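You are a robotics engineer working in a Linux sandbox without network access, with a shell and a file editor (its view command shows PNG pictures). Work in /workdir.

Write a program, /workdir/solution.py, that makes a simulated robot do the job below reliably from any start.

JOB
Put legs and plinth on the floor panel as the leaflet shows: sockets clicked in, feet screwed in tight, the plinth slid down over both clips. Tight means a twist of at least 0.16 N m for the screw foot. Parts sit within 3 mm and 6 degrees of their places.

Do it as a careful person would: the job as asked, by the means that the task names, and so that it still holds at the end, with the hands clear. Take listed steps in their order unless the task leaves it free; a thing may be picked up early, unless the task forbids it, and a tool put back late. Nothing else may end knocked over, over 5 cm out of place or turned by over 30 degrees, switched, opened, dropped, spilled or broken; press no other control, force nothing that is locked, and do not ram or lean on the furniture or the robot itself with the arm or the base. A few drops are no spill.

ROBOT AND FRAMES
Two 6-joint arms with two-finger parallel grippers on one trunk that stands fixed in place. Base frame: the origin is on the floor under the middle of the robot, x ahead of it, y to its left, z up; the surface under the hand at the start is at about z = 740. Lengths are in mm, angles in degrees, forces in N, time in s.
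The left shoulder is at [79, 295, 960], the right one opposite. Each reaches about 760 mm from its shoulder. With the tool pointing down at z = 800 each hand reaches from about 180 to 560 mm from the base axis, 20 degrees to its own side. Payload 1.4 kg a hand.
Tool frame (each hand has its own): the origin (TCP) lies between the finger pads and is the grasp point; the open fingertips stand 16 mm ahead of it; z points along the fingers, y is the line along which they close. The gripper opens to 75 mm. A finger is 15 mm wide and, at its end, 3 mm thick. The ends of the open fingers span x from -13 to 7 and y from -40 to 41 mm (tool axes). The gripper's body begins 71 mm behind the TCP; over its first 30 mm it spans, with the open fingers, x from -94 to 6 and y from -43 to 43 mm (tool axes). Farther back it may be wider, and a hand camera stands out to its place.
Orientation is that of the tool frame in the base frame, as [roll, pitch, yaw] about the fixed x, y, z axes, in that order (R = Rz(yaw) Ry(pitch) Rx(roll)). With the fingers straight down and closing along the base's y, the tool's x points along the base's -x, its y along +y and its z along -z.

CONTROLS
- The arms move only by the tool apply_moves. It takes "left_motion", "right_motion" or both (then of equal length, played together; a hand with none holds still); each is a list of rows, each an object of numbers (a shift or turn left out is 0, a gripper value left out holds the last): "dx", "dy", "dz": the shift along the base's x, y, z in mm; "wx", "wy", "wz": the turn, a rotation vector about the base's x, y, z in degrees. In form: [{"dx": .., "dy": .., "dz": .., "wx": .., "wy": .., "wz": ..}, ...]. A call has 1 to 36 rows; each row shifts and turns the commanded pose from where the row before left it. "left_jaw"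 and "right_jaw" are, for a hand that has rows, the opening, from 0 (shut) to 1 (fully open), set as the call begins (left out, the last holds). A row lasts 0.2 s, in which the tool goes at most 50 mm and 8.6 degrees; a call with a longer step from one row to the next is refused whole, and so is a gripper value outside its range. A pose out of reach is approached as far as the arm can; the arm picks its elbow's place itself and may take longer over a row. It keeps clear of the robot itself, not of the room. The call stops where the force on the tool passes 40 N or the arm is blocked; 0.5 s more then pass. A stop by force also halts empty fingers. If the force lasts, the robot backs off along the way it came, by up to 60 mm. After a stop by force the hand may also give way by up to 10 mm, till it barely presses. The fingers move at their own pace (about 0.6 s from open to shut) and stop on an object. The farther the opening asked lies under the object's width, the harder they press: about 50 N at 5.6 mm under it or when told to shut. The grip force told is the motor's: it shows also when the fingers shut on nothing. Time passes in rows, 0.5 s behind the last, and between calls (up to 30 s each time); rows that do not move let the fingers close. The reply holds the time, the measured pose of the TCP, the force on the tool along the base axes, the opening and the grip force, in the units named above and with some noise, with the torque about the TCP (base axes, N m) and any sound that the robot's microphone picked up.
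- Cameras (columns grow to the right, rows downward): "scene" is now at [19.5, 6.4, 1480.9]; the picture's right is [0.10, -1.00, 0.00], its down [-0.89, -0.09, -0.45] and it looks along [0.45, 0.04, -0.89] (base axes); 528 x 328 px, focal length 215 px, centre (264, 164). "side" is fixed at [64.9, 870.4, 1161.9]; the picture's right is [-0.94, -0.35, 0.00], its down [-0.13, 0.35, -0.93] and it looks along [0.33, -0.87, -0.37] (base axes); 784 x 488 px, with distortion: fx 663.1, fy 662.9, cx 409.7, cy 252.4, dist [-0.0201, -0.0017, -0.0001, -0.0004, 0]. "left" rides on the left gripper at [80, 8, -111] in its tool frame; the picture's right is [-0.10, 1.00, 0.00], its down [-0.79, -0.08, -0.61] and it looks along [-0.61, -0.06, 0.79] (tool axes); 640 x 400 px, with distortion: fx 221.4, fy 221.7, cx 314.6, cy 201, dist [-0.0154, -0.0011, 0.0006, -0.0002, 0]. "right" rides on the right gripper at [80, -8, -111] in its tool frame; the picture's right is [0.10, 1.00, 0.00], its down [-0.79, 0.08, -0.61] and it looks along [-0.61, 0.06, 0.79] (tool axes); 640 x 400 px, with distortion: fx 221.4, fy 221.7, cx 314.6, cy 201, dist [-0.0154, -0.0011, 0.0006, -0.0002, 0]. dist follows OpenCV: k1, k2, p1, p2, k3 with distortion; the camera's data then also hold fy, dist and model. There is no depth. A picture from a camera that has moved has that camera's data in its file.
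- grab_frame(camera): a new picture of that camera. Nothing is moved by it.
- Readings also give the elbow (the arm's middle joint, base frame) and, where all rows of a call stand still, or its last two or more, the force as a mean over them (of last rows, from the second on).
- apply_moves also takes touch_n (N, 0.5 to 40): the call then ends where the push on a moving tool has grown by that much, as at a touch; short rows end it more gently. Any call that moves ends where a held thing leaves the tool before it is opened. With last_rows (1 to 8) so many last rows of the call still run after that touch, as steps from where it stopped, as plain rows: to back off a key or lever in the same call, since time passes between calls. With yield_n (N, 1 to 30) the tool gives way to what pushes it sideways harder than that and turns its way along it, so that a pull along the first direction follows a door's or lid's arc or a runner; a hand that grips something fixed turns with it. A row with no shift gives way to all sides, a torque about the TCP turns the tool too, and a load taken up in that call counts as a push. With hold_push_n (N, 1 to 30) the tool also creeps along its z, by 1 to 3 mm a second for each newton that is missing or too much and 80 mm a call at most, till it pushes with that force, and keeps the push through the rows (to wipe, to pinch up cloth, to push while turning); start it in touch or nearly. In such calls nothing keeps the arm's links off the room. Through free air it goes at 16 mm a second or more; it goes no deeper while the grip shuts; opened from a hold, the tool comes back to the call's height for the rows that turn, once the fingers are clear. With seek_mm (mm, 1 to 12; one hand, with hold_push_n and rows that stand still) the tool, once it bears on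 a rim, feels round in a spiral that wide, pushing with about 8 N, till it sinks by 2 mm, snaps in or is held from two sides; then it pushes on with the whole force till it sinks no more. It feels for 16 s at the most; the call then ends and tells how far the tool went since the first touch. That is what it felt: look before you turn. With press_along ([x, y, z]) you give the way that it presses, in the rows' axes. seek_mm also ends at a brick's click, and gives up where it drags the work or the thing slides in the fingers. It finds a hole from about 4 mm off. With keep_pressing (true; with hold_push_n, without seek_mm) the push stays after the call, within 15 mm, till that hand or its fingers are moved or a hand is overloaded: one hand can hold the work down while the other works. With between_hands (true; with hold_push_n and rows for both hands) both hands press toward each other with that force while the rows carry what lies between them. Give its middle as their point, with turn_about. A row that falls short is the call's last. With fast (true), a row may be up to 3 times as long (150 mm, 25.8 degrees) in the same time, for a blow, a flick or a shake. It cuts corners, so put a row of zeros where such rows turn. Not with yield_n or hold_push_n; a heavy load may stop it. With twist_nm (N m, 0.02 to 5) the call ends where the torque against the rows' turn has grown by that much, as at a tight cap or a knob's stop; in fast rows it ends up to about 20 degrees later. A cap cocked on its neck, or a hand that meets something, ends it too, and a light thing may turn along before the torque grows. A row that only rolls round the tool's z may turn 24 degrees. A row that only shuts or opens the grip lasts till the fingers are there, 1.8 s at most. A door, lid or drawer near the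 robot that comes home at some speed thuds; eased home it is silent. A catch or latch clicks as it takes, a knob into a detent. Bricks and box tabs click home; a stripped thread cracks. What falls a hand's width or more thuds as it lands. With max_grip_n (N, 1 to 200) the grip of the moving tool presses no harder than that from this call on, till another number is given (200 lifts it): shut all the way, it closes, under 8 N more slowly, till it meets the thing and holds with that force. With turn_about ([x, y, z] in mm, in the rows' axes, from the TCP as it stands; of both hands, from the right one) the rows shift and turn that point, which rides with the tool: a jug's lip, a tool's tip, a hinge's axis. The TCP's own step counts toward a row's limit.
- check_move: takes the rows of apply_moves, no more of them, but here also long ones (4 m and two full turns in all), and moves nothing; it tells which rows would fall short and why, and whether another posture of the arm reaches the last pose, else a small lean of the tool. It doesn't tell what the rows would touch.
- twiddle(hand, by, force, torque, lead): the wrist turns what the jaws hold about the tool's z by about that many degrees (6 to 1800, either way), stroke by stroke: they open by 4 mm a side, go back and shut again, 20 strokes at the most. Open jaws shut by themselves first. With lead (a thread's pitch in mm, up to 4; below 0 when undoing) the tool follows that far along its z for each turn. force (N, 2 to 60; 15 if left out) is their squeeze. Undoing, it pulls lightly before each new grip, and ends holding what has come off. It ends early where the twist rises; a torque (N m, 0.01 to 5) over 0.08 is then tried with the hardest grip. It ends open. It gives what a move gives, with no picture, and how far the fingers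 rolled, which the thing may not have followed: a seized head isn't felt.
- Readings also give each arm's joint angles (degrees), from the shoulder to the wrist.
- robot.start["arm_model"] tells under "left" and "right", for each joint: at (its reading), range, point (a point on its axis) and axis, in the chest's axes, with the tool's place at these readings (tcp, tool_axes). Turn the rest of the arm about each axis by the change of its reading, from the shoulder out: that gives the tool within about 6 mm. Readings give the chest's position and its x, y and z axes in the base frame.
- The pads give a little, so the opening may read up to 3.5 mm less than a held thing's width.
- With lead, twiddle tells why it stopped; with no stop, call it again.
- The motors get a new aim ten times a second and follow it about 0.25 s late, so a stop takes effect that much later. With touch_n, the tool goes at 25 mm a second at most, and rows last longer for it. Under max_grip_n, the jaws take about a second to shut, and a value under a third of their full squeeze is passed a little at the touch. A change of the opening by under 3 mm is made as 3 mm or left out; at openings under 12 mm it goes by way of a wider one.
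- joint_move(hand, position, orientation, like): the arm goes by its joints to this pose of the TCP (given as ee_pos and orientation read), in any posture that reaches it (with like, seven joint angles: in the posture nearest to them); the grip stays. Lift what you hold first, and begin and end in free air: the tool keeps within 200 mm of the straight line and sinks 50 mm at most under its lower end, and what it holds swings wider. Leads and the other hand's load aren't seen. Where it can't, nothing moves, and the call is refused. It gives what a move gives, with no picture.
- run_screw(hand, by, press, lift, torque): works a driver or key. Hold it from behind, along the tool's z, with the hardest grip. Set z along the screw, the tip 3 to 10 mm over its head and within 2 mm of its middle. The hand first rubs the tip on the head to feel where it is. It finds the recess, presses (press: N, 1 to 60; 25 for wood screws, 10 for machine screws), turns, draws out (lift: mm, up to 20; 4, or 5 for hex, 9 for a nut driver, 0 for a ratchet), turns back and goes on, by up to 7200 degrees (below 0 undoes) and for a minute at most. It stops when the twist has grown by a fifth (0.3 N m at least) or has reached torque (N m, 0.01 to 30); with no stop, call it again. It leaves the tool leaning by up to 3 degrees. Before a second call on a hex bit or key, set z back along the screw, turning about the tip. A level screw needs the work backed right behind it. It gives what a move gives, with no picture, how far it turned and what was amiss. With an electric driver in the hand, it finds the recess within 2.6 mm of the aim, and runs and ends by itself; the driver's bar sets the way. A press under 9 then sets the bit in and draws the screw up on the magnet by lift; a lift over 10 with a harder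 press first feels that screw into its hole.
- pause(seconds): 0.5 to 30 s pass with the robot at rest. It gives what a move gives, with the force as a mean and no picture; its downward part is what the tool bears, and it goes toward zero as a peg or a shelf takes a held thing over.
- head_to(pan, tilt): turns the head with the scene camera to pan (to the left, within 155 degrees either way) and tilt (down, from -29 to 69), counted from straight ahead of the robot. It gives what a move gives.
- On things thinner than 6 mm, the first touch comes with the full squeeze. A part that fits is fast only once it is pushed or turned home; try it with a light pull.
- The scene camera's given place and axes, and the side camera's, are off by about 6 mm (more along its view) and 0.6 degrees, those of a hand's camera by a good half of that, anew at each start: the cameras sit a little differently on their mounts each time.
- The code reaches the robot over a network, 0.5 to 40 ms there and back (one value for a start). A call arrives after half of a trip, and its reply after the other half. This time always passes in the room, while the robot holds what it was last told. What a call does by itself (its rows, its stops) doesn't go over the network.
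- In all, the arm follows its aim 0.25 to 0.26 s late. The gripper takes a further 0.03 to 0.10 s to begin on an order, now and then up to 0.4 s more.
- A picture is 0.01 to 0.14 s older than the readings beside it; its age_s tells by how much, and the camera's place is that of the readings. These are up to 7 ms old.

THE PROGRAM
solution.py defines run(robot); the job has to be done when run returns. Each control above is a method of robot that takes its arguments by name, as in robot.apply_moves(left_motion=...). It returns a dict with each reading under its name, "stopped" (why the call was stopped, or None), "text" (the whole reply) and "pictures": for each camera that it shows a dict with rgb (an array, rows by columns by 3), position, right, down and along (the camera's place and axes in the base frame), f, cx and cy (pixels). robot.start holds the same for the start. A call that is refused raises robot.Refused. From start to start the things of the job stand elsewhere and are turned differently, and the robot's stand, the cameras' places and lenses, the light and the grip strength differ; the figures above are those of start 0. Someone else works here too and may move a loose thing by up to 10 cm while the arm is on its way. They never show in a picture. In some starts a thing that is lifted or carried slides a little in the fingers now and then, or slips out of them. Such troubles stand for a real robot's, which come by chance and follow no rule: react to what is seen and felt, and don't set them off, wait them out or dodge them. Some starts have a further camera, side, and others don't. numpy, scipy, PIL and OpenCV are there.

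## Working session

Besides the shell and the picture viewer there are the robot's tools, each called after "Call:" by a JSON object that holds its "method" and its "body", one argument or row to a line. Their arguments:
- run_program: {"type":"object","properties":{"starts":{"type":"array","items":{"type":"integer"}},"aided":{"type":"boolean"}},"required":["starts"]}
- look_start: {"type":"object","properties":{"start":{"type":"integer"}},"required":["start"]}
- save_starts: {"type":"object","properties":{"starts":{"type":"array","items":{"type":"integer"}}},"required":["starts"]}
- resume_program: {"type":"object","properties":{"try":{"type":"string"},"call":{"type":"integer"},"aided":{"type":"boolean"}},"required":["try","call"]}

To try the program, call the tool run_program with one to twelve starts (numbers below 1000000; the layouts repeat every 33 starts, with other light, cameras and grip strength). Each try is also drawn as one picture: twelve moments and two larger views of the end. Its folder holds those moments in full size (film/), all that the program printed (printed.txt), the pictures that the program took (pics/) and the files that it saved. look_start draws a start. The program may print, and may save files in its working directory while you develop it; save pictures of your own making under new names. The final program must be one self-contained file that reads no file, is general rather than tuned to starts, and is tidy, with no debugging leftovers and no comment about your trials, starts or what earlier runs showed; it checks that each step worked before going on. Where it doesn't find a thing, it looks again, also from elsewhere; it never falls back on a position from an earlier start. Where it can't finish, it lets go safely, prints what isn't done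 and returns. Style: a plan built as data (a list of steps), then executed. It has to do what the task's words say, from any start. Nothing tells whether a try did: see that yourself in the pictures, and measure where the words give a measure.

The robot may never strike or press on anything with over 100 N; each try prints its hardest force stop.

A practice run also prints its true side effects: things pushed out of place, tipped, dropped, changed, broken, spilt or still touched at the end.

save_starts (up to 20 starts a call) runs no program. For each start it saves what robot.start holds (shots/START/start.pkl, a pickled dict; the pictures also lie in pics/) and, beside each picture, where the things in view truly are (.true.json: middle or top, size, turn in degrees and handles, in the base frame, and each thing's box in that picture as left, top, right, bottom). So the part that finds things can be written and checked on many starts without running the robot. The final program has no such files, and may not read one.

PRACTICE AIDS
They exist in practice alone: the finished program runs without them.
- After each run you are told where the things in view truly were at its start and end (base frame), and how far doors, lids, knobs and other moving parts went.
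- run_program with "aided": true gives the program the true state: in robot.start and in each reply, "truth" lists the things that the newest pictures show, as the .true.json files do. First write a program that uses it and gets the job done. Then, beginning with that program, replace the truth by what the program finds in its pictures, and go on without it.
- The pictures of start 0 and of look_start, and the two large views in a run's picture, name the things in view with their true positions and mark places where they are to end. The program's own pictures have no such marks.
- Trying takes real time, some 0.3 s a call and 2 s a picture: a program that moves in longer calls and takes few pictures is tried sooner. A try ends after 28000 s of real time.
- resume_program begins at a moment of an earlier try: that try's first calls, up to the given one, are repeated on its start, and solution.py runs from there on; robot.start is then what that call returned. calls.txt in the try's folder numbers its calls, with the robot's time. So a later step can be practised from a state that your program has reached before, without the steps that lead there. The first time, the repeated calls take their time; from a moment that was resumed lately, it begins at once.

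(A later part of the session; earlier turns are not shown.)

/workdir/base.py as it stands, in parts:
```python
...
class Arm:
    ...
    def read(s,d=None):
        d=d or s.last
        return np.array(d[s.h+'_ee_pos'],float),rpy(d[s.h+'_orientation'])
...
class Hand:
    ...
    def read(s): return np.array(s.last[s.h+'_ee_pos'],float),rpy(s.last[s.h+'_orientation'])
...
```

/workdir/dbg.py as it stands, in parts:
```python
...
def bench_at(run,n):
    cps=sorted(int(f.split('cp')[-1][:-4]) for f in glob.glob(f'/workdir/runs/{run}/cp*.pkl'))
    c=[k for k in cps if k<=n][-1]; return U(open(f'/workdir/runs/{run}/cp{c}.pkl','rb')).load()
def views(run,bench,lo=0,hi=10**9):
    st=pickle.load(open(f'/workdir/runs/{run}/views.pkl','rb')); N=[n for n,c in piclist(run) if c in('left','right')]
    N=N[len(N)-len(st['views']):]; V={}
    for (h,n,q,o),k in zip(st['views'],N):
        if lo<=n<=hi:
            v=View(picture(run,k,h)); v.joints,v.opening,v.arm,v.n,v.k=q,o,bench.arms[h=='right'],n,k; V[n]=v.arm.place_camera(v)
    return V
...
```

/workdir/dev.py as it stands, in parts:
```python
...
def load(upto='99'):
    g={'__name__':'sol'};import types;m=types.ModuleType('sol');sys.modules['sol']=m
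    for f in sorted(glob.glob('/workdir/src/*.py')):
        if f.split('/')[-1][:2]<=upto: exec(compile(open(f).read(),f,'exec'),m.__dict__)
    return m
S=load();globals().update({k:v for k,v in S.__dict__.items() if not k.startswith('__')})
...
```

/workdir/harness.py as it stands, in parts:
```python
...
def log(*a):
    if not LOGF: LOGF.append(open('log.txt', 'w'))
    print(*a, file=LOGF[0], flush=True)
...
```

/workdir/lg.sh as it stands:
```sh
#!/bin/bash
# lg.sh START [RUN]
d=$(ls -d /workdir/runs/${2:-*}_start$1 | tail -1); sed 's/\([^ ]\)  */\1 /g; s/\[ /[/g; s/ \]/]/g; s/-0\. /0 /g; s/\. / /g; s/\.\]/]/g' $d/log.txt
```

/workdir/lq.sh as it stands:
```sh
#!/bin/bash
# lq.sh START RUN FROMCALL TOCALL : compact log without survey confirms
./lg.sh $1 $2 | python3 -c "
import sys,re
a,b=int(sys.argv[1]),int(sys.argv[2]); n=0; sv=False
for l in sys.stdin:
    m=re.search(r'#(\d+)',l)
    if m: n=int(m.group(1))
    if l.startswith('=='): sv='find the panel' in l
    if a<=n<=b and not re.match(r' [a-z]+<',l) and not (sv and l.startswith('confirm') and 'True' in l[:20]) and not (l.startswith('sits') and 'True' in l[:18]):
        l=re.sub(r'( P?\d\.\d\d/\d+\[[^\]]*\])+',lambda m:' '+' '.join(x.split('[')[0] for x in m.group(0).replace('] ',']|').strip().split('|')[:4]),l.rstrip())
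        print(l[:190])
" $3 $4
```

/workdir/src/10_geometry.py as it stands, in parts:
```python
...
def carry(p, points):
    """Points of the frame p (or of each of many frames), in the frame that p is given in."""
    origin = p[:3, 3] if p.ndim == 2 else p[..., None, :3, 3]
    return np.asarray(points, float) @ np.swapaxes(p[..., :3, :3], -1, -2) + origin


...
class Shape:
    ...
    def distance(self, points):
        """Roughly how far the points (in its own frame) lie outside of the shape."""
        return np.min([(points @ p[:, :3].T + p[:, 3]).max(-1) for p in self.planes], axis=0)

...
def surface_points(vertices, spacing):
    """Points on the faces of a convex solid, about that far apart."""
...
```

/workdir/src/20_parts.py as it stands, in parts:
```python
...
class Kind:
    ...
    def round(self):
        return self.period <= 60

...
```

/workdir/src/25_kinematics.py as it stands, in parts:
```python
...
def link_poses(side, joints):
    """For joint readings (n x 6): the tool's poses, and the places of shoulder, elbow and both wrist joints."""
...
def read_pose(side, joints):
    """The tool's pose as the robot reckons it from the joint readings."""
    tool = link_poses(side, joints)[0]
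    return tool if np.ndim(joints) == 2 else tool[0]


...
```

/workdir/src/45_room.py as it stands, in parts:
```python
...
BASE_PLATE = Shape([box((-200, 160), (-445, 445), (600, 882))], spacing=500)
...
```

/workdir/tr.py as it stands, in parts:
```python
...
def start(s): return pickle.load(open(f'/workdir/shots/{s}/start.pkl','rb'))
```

```bash
cd /workdir; sed 's/  */ /g' runs/053_start29/trace.txt | awk '$1>=565 && $1<=575'; grep -A8 "^survey" runs/053_start29/log.txt | sed -n '/#61[0-9]/,+4p'; echo; sed 's/  */ /g' runs/053_start26/trace.txt | awk '$1>=665 && $1<=675'; grep -A8 "^survey" runs/053_start26/log.txt | sed -n '/#71[0-9]/,+4p'; grep -h -B1 "wasn't gripped" runs/0[45]*/log.txt | grep confirm | cut -c1-200 | sed 's/  */ /g; s/[0-9]\.[0-9][0-9]\/[0-9]*\[[^]]*\]//g'; echo; ./lq.sh 21 053 330 420 | sed 's/  */ /g' | grep -B8 -A3 "64 N" | cut -c1-200 | head -24
```

```text
565 1132.4 l 18 {'left_jaw': 1.0} [268.3, 427.0, 962.6] F [0.0, -0.5, 0.3] T [0.0, 0.03, -0.03] o 74.9 
566 1135.6 r 13 {'right_jaw': 0.99} [381.2, -266.2, 857.3] F [-1.0, 0.0, 0.0] T [0.02, -0.02, 0.02] o 74.9 
568 1137.5 r 6 [386.5, -271.2, 829.7] F [-0.9, 0.8, 0.4] T [0.03, -0.02, 0.01] o 74.9 
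569 1139.7 r 8 [384.0, -271.2, 797.8] F [-0.2, 0.8, 0.8] T [-0.01, 0.02, 0.0] o 74.9 
570 1140.4 r 1 [382.7, -271.3, 792.6] F [-0.6, -0.1, 0.1] T [-0.03, -0.05, -0.01] o 74.9 
571 1141.1 r 1 [384.5, -270.8, 793.2] F [-1.2, -0.1, -0.6] T [0.0, -0.03, 0.02] o 74.9 
572 1142.4 r 1 {'max_grip_n': 200, 'right_jaw': 0.0} [384.8, -270.9, 793.4] F [0.5, 0.7, -1.2] T [-0.01, -0.03, -0.03] o 0.0 
573 1143.5 r 1 {'right_jaw': 0.99} [384.4, -271.3, 792.4] F [-1.4, -0.5, -0.2] T [-0.03, -0.03, -0.02] o 73.9 
574 1145.7 r 8 [379.4, -269.6, 855.1] F [0.2, -0.2, 0.2] T [0.02, -0.01, 0.02] o 73.9 
575 1149.3 r 13 {'right_jaw': 1.0} [276.6, -431.7, 957.1] F [1.0, -0.3, -0.5] T [-0.01, -0.01, -0.01] o 73.9 
survey #613 panel <[398.4  41.2 758. ] y-94 t0> missing []
      foot<[ 352.7 -173.3  747.7] y16 t0>
      foot<[ 286.8 -274.9  747.8] y58 t4>
      foot<[ 367.7 -335.4  791.9] y-111 t179> (77s)
== put in foot 2 #613 t=1221.0 real=1895
put_in( foot 2 ) #613
 plan_move #613 Move(3.9 right w54 at goal [  6. -19.  36.] <[470.7 -69.2 838. ] y66 t0> last)
 plan_move #613 Move(4.5 right w54 at goal [  3. -15.  26.] <[470.7 -69.2 838. ] y26 t0> last)
 plan_move #613 None
--

665 1297.3 l 16 {'left_jaw': 1.0} [277.9, 429.5, 963.7] F [0.9, 0.0, -0.3] T [0.0, 0.02, 0.0] o 74.7 
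666 1300.5 r 13 {'right_jaw': 0.99} [366.2, -239.9, 865.4] F [0.2, -0.2, -0.1] T [0.0, 0.0, -0.01] o 74.8 
668 1302.5 r 6 [372.8, -239.0, 837.5] F [-0.8, -1.2, 0.3] T [-0.04, -0.01, -0.01] o 74.8 
669 1304.6 r 8 [372.5, -238.5, 803.8] F [-0.6, 0.9, -0.2] T [0.01, 0.02, 0.01] o 74.8 
670 1305.3 r 1 [370.0, -237.8, 800.8] F [0.6, 0.4, 0.4] T [0.0, -0.01, 0.04] o 74.8 
671 1306.1 r 1 [370.2, -237.5, 798.2] F [-0.6, -0.3, -0.3] T [0.0, 0.01, 0.02] o 74.8 
672 1306.8 r 1 [372.3, -237.3, 799.9] F [-0.3, -0.9, -0.3] T [0.0, 0.0, 0.01] o 74.8 
673 1307.9 r 1 {'max_grip_n': 200, 'right_jaw': 0.0} [372.3, -237.2, 800.0] F [0.2, 0.0, 0.8] T [0.01, -0.07, 0.01] o 0.0 
674 1309.1 r 1 {'right_jaw': 0.99} [372.3, -237.3, 800.0] F [0.2, 0.3, -0.1] T [0.0, 0.03, -0.01] o 74.2 
675 1311.2 r 8 [365.2, -239.7, 862.0] F [0.1, -0.4, -0.4] T [0.02, 0.02, 0.01] o 74.2 
survey #714 panel <[375.8  91.5 758. ] y-92 t0> missing []
      foot<[ 350.6 -119.1  749. ] y111 t3>
      foot<[ 263.8 -206.4  749.6] y118 t1>
      foot<[ 301.9 -352.6  747.5] y7 t43> (56s)
== put in foot 2 #714 t=1381.9 real=2818
put_in( foot 2 ) #714
 plan_move #714 Move(4.0 right w54 at goal [  4. -15.  33.] <[451.6 -16.6 838. ] y108 t0> last)
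 plan_move #714 Move(4.8 right w54 at goal [ 11. -18.  62.] <[451.6 -16.6 838. ] y108 t0> last)
 plan_move #714 Move(5.2 right w54 at goal [ 11. -29.  42.] <[451.6 -16.6 838. ] y-32 t0> last)
 confirm #514 True clip<[ 571.4 -173.3 738.9] y104 t1>     TRUE d[ 8. 4. -1.] y-76 t0
 confirm #347 True clip<[ 496.5 -294.4 749.1] y159 t0>     TRUE d[-5. -5. 0.] y-22 t0
 confirm #460 True clip<[ 569.1 -194.9 745.7] y-57 t12>     TRUE d[ 3. 4. -2.] y123 t12
 confirm #822 True foot<[304.6 52.6 744.5] y-31 t8>  TRUE d[-10. 2. -14.] y15 t180
 confirm #667 True foot<[ 369.9 -234.8 748.6] y63 t5>  TRUE d[-4. 4. -0.] y57 t2
 confirm #567 True foot<[ 382.7 -273.8 748.7] y53 t4>  TRUE d[-4. -2. -0.] y59 t2

 sight #381 0.26/157 0.19/150 0.16/154 P0.63/276 e[-0.7 0.5 80.6 0.4 -0.3 0.2] F[0.2 0.1 0.8]
 stir #384 6 e[-1.5 -1.5 -7.1 -0.3 0.4 -0.3] F[-1.3 -1.8 0.5] (11s)
 sight #385 0.32/95 0.21/94 0.10/101 P0.65/256 e[-0.5 -1.6 59.7 -0.3 -0.1 -0.5] F[-1.3 -1.8 0.5]
 stir #389 5 e[1.6 2.1 3.6 0.7 -0.7 -0.3] F[-1 -0.6 3] (13s)
 stir #390 5 e[4.8 6.2 12.2 1.7 -1.6 -0.4] F[-1.4 -2.4 5.3] (11s)
 stir #391 8 e[2.6 3.8 11.1 1.1 -1.2 -0.2] F[-0.9 -1.8 5.9] (12s)
 stir #392 8 e[3.4 3.7 13.2 1.1 -1.3 -0.2] F[-1.5 -1.8 7.2] (14s)
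 stir #393 8 e[2.7 3.7 12 0.9 -1.3 0] F[-2.8 -2.7 9.5] (12s)
 !! #394 stopped in row 7 (right hand): the force on the tool passed its limit at 64 N (the readings are from after the stop); the commanded pose is now the measured one None
SETBACK the right arm was stopped: stopped in row 7 (right hand): the force on the tool passed its limit at 64 N (the readings are from after the stop); the commanded pose is now the measure
== find the panel and the parts #394 t=792.4 real=1168
free_hands( ) #394
```

```bash
cd /workdir; ./lq.sh 21 053 366 460 | sed 's/  */ /g' | cut -c1-180 | head -40; sed 's/  */ /g' runs/053_start21/trace.txt | awk '$1>=384 && $1<=400' | cut -c1-150;  grep -h "passed its limit" runs/0[45]*/log.txt | grep '!!' | cut -c1-140
```

```text
 sits #368 True tube 4 0.42/113 0.51/126 0.76/97 0.76/97 TRUE d[-2 -4 -0] y90 t1
== put in clip 1 #368 t=723.7 real=1025
put_in( clip 1 ) #368
 plan_move #368 Move(16.2 right w42 at goal [6 -35 19] <[410.3 146.9 784] y-90 t0> last)
 plan_move #368 Move(17.3 right w42 at goal [13 -28 49] <[410.3 146.9 784] y-90 t0> last)
 plan_move #368 Move(16.2 right w42 at goal [6 -35 19] <[410.3 146.9 784] y-90 t0> last)
 plan_move #368 Move(17.3 right w42 at goal [13 -28 49] <[410.3 146.9 784] y-90 t0> last)
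 choose_part #368 clip<[467.4 -259.5 746.4] y-15 t0> Move(16.2 right w42 at goal [6 -35 19] <[410.3 146.9 784] y-90 t0> last)
 confirm #371 True clip<[465.9 -257.4 747.7] y-15 t1> 0.65/147 0.65/147 0.52/149 0.52/171 TRUE d[-3 -2 -1] y165 t0
 take #375 o40.5 e[1 -0.2 0 0.2 -0.1 -0.1] tool [28 -27 92]
 lift_off #377 0.13/145 0.53/120 0.47/135 0.54/110 TRUE d[-3 -3 0] y165 t0
 plan_move #377 Move(9.3 right w42 at goal [6 -35 20] <[410.3 146.9 784] y-90 t0> last)
 sight #379 0.64/132 0.57/133 0.63/110 P0.59/291 e[-1.3 1 91.8 0.4 -0.1 0.7] F[3.4 5 0.5]
 sight #381 0.26/157 0.19/150 0.16/154 P0.63/276 e[-0.7 0.5 80.6 0.4 -0.3 0.2] F[0.2 0.1 0.8]
 stir #384 6 e[-1.5 -1.5 -7.1 -0.3 0.4 -0.3] F[-1.3 -1.8 0.5] (11s)
 sight #385 0.32/95 0.21/94 0.10/101 P0.65/256 e[-0.5 -1.6 59.7 -0.3 -0.1 -0.5] F[-1.3 -1.8 0.5]
 stir #389 5 e[1.6 2.1 3.6 0.7 -0.7 -0.3] F[-1 -0.6 3] (13s)
 stir #390 5 e[4.8 6.2 12.2 1.7 -1.6 -0.4] F[-1.4 -2.4 5.3] (11s)
 stir #391 8 e[2.6 3.8 11.1 1.1 -1.2 -0.2] F[-0.9 -1.8 5.9] (12s)
 stir #392 8 e[3.4 3.7 13.2 1.1 -1.3 -0.2] F[-1.5 -1.8 7.2] (14s)
 stir #393 8 e[2.7 3.7 12 0.9 -1.3 0] F[-2.8 -2.7 9.5] (12s)
 !! #394 stopped in row 7 (right hand): the force on the tool passed its limit at 64 N (the readings are from after the stop); the commanded pose is now the measured one None
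SETBACK the right arm was stopped: stopped in row 7 (right hand): the force on the tool passed its limit at 64 N (the readings are from after the stop); the commanded pose is now t
== find the panel and the parts #394 t=792.4 real=1168
free_hands( ) #394
survey #440 panel <[329.8 40.9 758] y-90 t0> missing []
 foot<[383.5 -155.6 746.8] y1 t3>
 foot<[264.5 -262.8 747.9] y-55 t2>
 foot<[264.2 -175.9 748.5] y-20 t1>
 foot<[351.3 -262.4 746.9] y-27 t2>
 clip<[409.6 145.7 785.4] y-89 t1>
 clip<[487 -160.9 746.8] y141 t0>
 plinth<[377.6 -473.5 739.6] y165 t0> (99s)
== put in clip 1 #440 t=879.1 real=1279
put_in( clip 1 ) #440
 plan_move #440 Move(10.0 left w42 at goal [30 11 -137] <[409.3 146.3 784] y-90 t0> last)
 choose_part #440 clip<[409.6 145.7 785.4] y-89 t1> Move(10.0 left w42 at goal [30 11 -137] <[409.3 146.3 784] y-90 t0> last)
 confirm #442 True clip<[410.4 143.5 785.1] y-88 t2> 0.71/70 0.71/70 0.42/59 0.46/58 TRUE d[-2 -5 1] y92 t0
 take #446 o40.3 e[0.4 0 -0.4 0 -0.1 0] tool [30 14 -136] (6s)
 stir #448 5 e[1.4 -2.7 1.8 -0.2 -0.5 -0.2] F[0.7 0.1 2.3] (11s)
384 765.0 r 16 [399.7, 156.4, 874.7] F [-1.3, -1.8, 0.5] T [0.02, -0.08, 0.01] o 40.5 
386 767.6 r 7 [404.8, 163.0, 872.5] F [0.4, 0.6, 5.4] T [0.08, -0.09, 0.0] o 40.5 
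387 769.7 r 8 [403.0, 160.4, 868.5] F [-0.3, -0.5, 4.4] T [-0.06, -0.05, 0.02] o 40.5 
388 771.9 r 8 [403.4, 159.6, 867.9] F [-0.7, -0.7, 5.3] T [-0.1, 0.02, -0.01] o 40.5 
389 775.6 r 16 [400.8, 158.5, 857.4] F [-1.0, -0.6, 3.0] T [0.02, -0.1, -0.04] o 40.3 
390 779.3 r 16 [403.6, 162.4, 855.7] F [-1.4, -2.4, 5.3] T [0.11, -0.11, -0.04] o 40.3 
391 783.1 r 16 [401.6, 160.2, 852.7] F [-0.9, -1.8, 5.9] T [-0.03, 0.03, -0.01] o 40.3 
392 786.8 r 16 [402.3, 160.2, 851.9] F [-1.5, -1.8, 7.2] T [-0.08, 0.09, -0.01] o 40.3 
393 790.5 r 16 [401.7, 160.2, 849.9] F [-2.8, -2.7, 9.5] T [-0.14, -0.04, -0.04] o 40.3 
394 792.4 r 16 [400.0, 160.3, 814.2] F [0.3, 0.9, 0.4] T [0.0, -0.01, -0.02] o 40.3 stopped in row 7 (right hand): the force on the tool passed its li
395 793.1 r 1 [399.8, 160.3, 814.0] F [-0.3, -0.3, 0.4] T [0.01, -0.04, 0.0] o 40.3 
396 793.8 r 1 [399.8, 160.2, 814.0] F [0.3, -1.1, -0.1] T [0.05, 0.0, 0.0] o 40.3 
397 794.6 r 1 [399.8, 160.2, 814.0] F [-1.1, -0.7, -0.3] T [0.01, -0.06, -0.02] o 40.3 
398 795.3 r 1 [399.8, 160.2, 814.0] F [0.2, -1.3, 0.7] T [0.0, -0.03, -0.02] o 40.3 
399 796.2 r 1 {'right_jaw': 0.83} [399.2, 159.9, 813.9] F [0.5, 1.2, 0.6] T [-0.07, -0.02, 0.0] o 62.1 
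400 798.4 r 8 [380.1, 150.8, 865.9] F [2.1, 1.4, -0.3] T [-0.03, -0.04, -0.01] o 62.1 
   !! #394 stopped in row 7 (right hand): the force on the tool passed its limit at 64 N (the readings are from after the stop); the command
```

```bash
cd /workdir; cat > z4.py <<'E'
import glob,re,collections
for d in sorted(glob.glob('runs/04[2-9]_start*')+glob.glob('runs/05*_start*')):
    try: L=open(d+'/log.txt').read().split('\n')
    except: continue
    st=[];name=''
    for l in L:
        l=l.strip()
        if l.startswith('=='): name=l[3:].split('#')[0]; st=[]
        if l.startswith('sight'): st=[]
        m=re.match(r'stir #\d+ (\d+) e\[(.*?)\] F\[(.*?)\]',l)
        if m: e=m.group(2).split(); f=m.group(3).split(); st.append(f'({float(e[0]):.0f},{float(e[1]):.0f},{float(e[2]):.0f}|{float(f[0]):.0f},{float(f[1]):.0f},{float(f[2]):.0f})')
        if l.startswith('work_down') and (len(st)>3 or 'False' in l): print(d[5:],name,l.split()[2],''.join(st))
E
python3 z4.py | cut -c1-230
```

```text
042_start43 put in clip 1  True (2,-0,14|-1,-1,7)(-0,-2,-12|3,2,1)(0,-2,-14|3,1,0)(1,-1,-0|2,1,5)
042_start53 put in tube 4  False (0,-3,8|0,1,6)(2,-2,8|2,2,5)(1,-2,7|2,0,10)(1,-1,6|2,-1,12)
050_start14 put in clip 1  True (3,3,13|-2,0,8)(-1,-0,-12|1,1,0)(1,0,-11|1,1,0)(3,1,0|-0,-1,4)
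050_start16 put in clip 2  True (8,2,13|-2,-2,4)(8,3,13|-2,-0,6)(8,2,12|-2,-1,10)(6,2,6|-2,-0,13)(2,2,-11|2,-0,7)
050_start4 put in clip 1  True (6,-3,8|-1,0,3)(7,-4,13|-2,2,5)(5,-3,11|-2,1,5)(5,-2,13|-1,1,4)(4,-2,12|-3,1,8)(-17,11,-27|2,1,1)
050_start53 put in clip 1  True (1,1,-4|-0,1,0)(3,4,8|-3,2,4)(3,3,-1|-2,2,1)(3,3,0|0,1,1)(3,3,2|-1,2,2)
053_start22 put in clip 2  True (1,4,13|-1,-1,6)(-4,-2,-10|0,0,-1)(-2,-3,-9|-1,-0,0)(-1,-2,-3|-2,-1,4)
053_start26 put in clip 1  True (2,-1,1|0,-1,2)(-0,-0,-7|2,-1,-0)(1,-1,-4|1,-1,1)(2,-1,-0|0,0,2)
053_start26 put in the plinth  True (-3,7,11|3,1,2)(-3,8,12|4,1,0)(-3,7,9|4,0,1)(-3,7,8|3,0,2)(-3,4,6|4,2,6)(-3,4,6|5,3,6)(-5,2,4|3,2,10)
053_start26 put in the plinth  True (-3,8,10|2,-0,2)(-3,8,10|4,0,2)(-4,5,6|4,2,5)(-4,4,6|4,2,5)(-4,3,4|4,2,10)(-5,3,3|2,2,9)
053_start27 put in clip 1  True (3,3,13|-2,-2,5)(3,2,13|-2,-2,6)(2,2,12|-3,-2,9)(2,2,14|-2,-1,10)(0,3,11|-0,-1,13)(-11,-5,-34|0,-0,4)
```

```bash
cd /workdir; sed 's/  */ /g' runs/053_start25/trace.txt | awk '$1>=505 && $1<=514' | cut -c1-150; sed -n '/hang_plinth( the plinth ) #55/,/sight/p' runs/053_start25/log.txt | cut -c1-150 | tail -4;  sed 's/  */ /g' runs/053_start25/trace.txt | awk '$1>=572 && $1<=580' | cut -c1-150; python3 - <<'E'
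import pickle
s=pickle.load(open('/workdir/shots/0/start.pkl','rb'))
for j in s['arm_model']['right']['joints'] if 'joints' in s['arm_model']['right'] else []: print(j)
E
./lq.sh 21 053 66 140 | sed 's/  */ /g' | cut -c1-170 | head -24
```

```text
505 998.3 r 1 {'max_grip_n': 200, 'right_jaw': 0.0} [343.1, -362.1, 820.7] F [-0.3, 0.5, 0.0] T [0.02, 0.06, 0.07] o 15.8 
506 1000.5 r 8 [342.6, -361.6, 855.0] F [-1.4, 0.0, -5.0] T [-0.04, 0.04, 0.01] o 15.8 
508 1004.6 r 20 [507.2, 14.9, 889.9] F [-1.4, -0.7, -3.1] T [-0.14, 0.07, -0.02] o 15.8 
509 1005.4 r 1 [506.9, 16.7, 890.5] F [-1.3, -2.0, -2.3] T [-0.03, 0.0, 0.0] o 15.8 
510 1006.2 r 1 [508.3, 17.3, 889.8] F [0.3, -1.3, -3.3] T [-0.07, 0.03, 0.0] o 15.8 
511 1007.7 r 5 [508.4, 17.1, 889.7] F [-0.7, -0.2, -4.0] T [-0.08, 0.05, 0.01] o 15.8 
512 1011.2 r 14 [361.0, 33.1, 883.7] F [-0.2, -0.1, -3.2] T [-0.05, 0.01, 0.02] o 15.8 
514 1013.9 r 10 [360.0, 33.0, 855.9] F [0.4, -1.2, -2.3] T [-0.03, -0.02, 0.03] o 15.8 
573 1140.7 l 14 [504.6, 45.2, 881.7] F [-1.3, 0.4, -3.2] T [0.03, -0.01, -0.01] o 15.8 
574 1146.0 r 22 {'right_jaw': 1.0} [251.2, 9.6, 944.9] F [0.2, -1.0, -0.3] T [0.0, 0.03, -0.01] o 74.9 
576 1146.8 l 1 [504.5, 45.1, 882.0] F [1.5, -0.9, -2.8] T [0.02, 0.01, 0.0] o 15.8 
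577 1149.9 l 8 [503.0, 45.2, 862.0] F [-0.2, -0.2, -3.4] T [-0.02, 0.01, -0.01] o 15.8 
578 1150.7 l 1 [504.0, 45.3, 864.4] F [-4.4, 2.1, -3.8] T [-0.04, 0.0, 0.0] o 15.8 
579 1151.4 l 1 [504.9, 42.6, 866.1] F [0.7, -1.0, -2.6] T [0.03, -0.01, 0.02] o 15.8 
survey #66 panel <[331.3 41.3 758] y-90 t0> missing []
 foot<[384.1 -155.9 747.4] y-0 t2>
 tube<[211.2 416.8 748.2] y95 t1>
 foot<[265.1 -262.2 747] y-54 t1>
 tube<[346.1 234.7 747.9] y-4 t0>
 socket<[422.2 440.3 762.7] y90 t0>
 tube<[269 317.2 748] y39 t0>
 socket<[337.3 470.8 757.2] y175 t13>
 foot<[264.7 -176 747.9] y-20 t0>
 foot<[351.1 -262.7 747.3] y-28 t2>
 clip<[467.2 -258.7 746.6] y-15 t0>
 socket<[512.3 367.4 756.3] y-135 t11>
 tube<[551.7 264.5 739.4] y-110 t1>
 clip<[486.9 -159.8 746.6] y142 t0>
 plinth<[390.8 -419.6 762.6] y165 t93>
 socket<[382.3 327.7 762.9] y-99 t24> (324s)
== stand the plinth up #66 t=159.5 real=324
put_aside( plinth<[390.8 -419.6 762.6] y165 t93> ) #66
 plan_move #66 Move(13.7 right w29 at goal [0 -60 0] <[382.8 41.4 758] y-90 t0> last)
 confirm #69 True plinth<[390.7 -421.6 764.1] y165 t93> 0.62/224 0.82/133 0.47/243 0.81/133 TRUE d[-3 -7 1] y-15 t93
 take #74 o29.6 e[-0.2 0.9 1 0.7 -0.2 -0.3] tool [31 24 -102] (7s)
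 lift_off #76 0.66/194 TRUE d[-3 -5 3] y-16 t93
 plan_move #76 Move(4.9 right w29 at goal [0 -61 0] <[382.8 41.4 758] y-90 t0> last)
 set_down( <[382.8 41.4 758] y-90 t0> ) #76
```

```bash
cd /workdir; cat > z3.py <<'E'
from dbg import *
np.set_printoptions(precision=0,suppress=True,linewidth=200)
for run,n,h in (('037_start10',185,0),('053_start21',87,1),('053_start29',268,0),('053_start29',311,0)):
    b=bench_at(run,n); a=b.arms[h]; T=S.read_pose(a.side,a.joints)
    print(run,n,a.joints,'force',a.force,'cam',S.carry(T,(80,8*a.side,-111)),'true cam',S.carry(a.tool,(80,8*a.side,-111)),'stalk gap',S.BASE_PLATE.distance(S.carry(T,S.surface_points(S.CAMERA_STALK,10))).min().round(),'palm',S.BASE_PLATE.distance(S.carry(T,S.surface_points(S.PALM,10))).min().round(), 'links',S.link_poses(a.side,a.joints)[1][0,2:].ravel())
# nearest passes to the own shoulder
R=[]
for d in sorted(glob.glob('runs/0[45]*_start*')):
    if not os.path.exists(d+'/views.pkl'): continue
    for h,n,q,o in pickle.load(open(d+'/views.pkl','rb'))['views']:
        s=1 if h=='left' else -1; c=S.carry(S.read_pose(s,q),(80,8*s,-111)); R.append((np.hypot(c[0]-60,c[1]-300*s).round(),c[2].round(),d[5:],n))
for r in sorted(R)[:12]: print(r)
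E
python3 z3.py; sed -n '/^class Shape/,/def edges_from/p' src/10_geometry.py | head -60
```

```text
037_start10 185 [ 58.  44.  88.  46. 112.  86.] force [-0.  2.  8.] cam [ 199. -102.  857.] true cam [212. -96. 850.] stalk gap 10.0 palm 82.0 links [ 284.  -61. 1029.  286.  -63.  955.]
053_start21 87 [ 61.   9. 145. -20. 141.  38.] force [1. 0. 0.] cam [190. -62. 841.] true cam [192. -76. 836.] stalk gap 1.0 palm 66.0 links [ 168. -105. 1028.  194.  -58.  977.]
053_start29 268 [  8.  -9. 137.  54.  92.  -3.] force [-0.  1.  0.] cam [143. 305. 993.] true cam [139. 304. 987.] stalk gap 89.0 palm 63.0 links [ 268.  270. 1117.  265.  271. 1043.]
053_start29 311 [ 10.  -4. 142.  44.  92.  -8.] force [1. 0. 1.] cam [149. 313. 957.] true cam [145. 312. 952.] stalk gap 54.0 palm 39.0 links [ 266.  262. 1082.  264.  263. 1008.]
(np.float64(79.0), np.float64(1003.0), '053_start25', 14)
(np.float64(80.0), np.float64(1000.0), '053_start29', 265)
(np.float64(83.0), np.float64(1001.0), '053_start29', 267)
(np.float64(89.0), np.float64(1001.0), '053_start29', 309)
(np.float64(98.0), np.float64(1022.0), '050_start12', 814)
(np.float64(101.0), np.float64(1028.0), '042_start53', 490)
(np.float64(104.0), np.float64(984.0), '053_start29', 358)
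(np.float64(104.0), np.float64(1065.0), '053_start29', 747)
(np.float64(105.0), np.float64(985.0), '053_start29', 6)
(np.float64(105.0), np.float64(1016.0), '050_start4', 35)
(np.float64(107.0), np.float64(1003.0), '053_start29', 780)
(np.float64(107.0), np.float64(1050.0), '050_start12', 20)
class Shape:
    """A union of convex solids, with the rims of its holes and points along all its edges."""

    def __init__(self, solids, rims=(), spacing=2.5):
        self.solids, self.rims, self.planes, lines = solids, rims, [], []
        for vertices in solids:
            hull = ConvexHull(vertices)
            self.planes.append(np.unique(hull.equations.round(6), axis=0))
            for face, others in enumerate(hull.neighbors):
                for corner, other in enumerate(others):
                    first, second = hull.equations[[face, other], :3]
                    if face < other and first @ second < 0.9999:
                        ends = vertices[np.delete(hull.simplices[face], corner)]
                        lines.append((*ends, first, second, first @ second > 0.95))
        for loop, normal in rims:
            lines += [(a, b, normal, normal, False) for a, b in zip(loop, np.roll(loop, 1, 0))]
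        rows = []
        for a, b, first, second, smooth in lines:
            length = np.linalg.norm(b - a)
            count = math.ceil(length / spacing)
            rows += [np.r_[a + (b - a) * (k + 0.5) / count, (b - a) / length, first, second,
                           smooth, length / count] for k in range(count)]
        rows = np.array(rows)
        self.points, self.tangents, self.first, self.second = np.split(rows[:, :12], 4, axis=1)
        self.smooth, self.lengths = rows[:, 12] > 0, rows[:, 13]
        self.corners = np.concatenate(solids)
        self.radius = np.linalg.norm(self.corners, axis=1).max()

    def hides(self, points, eye, margin):
        """Which points the shape, grown by margin, hides from the eye (all in its own frame)."""
        hidden = np.zeros(len(points), bool)
        for planes in self.planes:
            near = points @ planes[:, :3].T + planes[:, 3] - margin
            slope = near - (planes[:, :3] @ eye + planes[:, 3] - margin) + 1e-9
            crossing = near / slope
            enter = np.where(slope > 0, crossing, 0).max(1)
            leave = np.where(slope < 0, crossing, 1).min(1)
            hidden |= np.maximum(enter, 0) < np.minimum(leave, 1)
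        return hidden

    def distance(self, points):
        """Roughly how far the points (in its own frame) lie outside of the shape."""
        return np.min([(points @ p[:, :3].T + p[:, 3]).max(-1) for p in self.planes], axis=0)

    def edges_from(self, eye):
```

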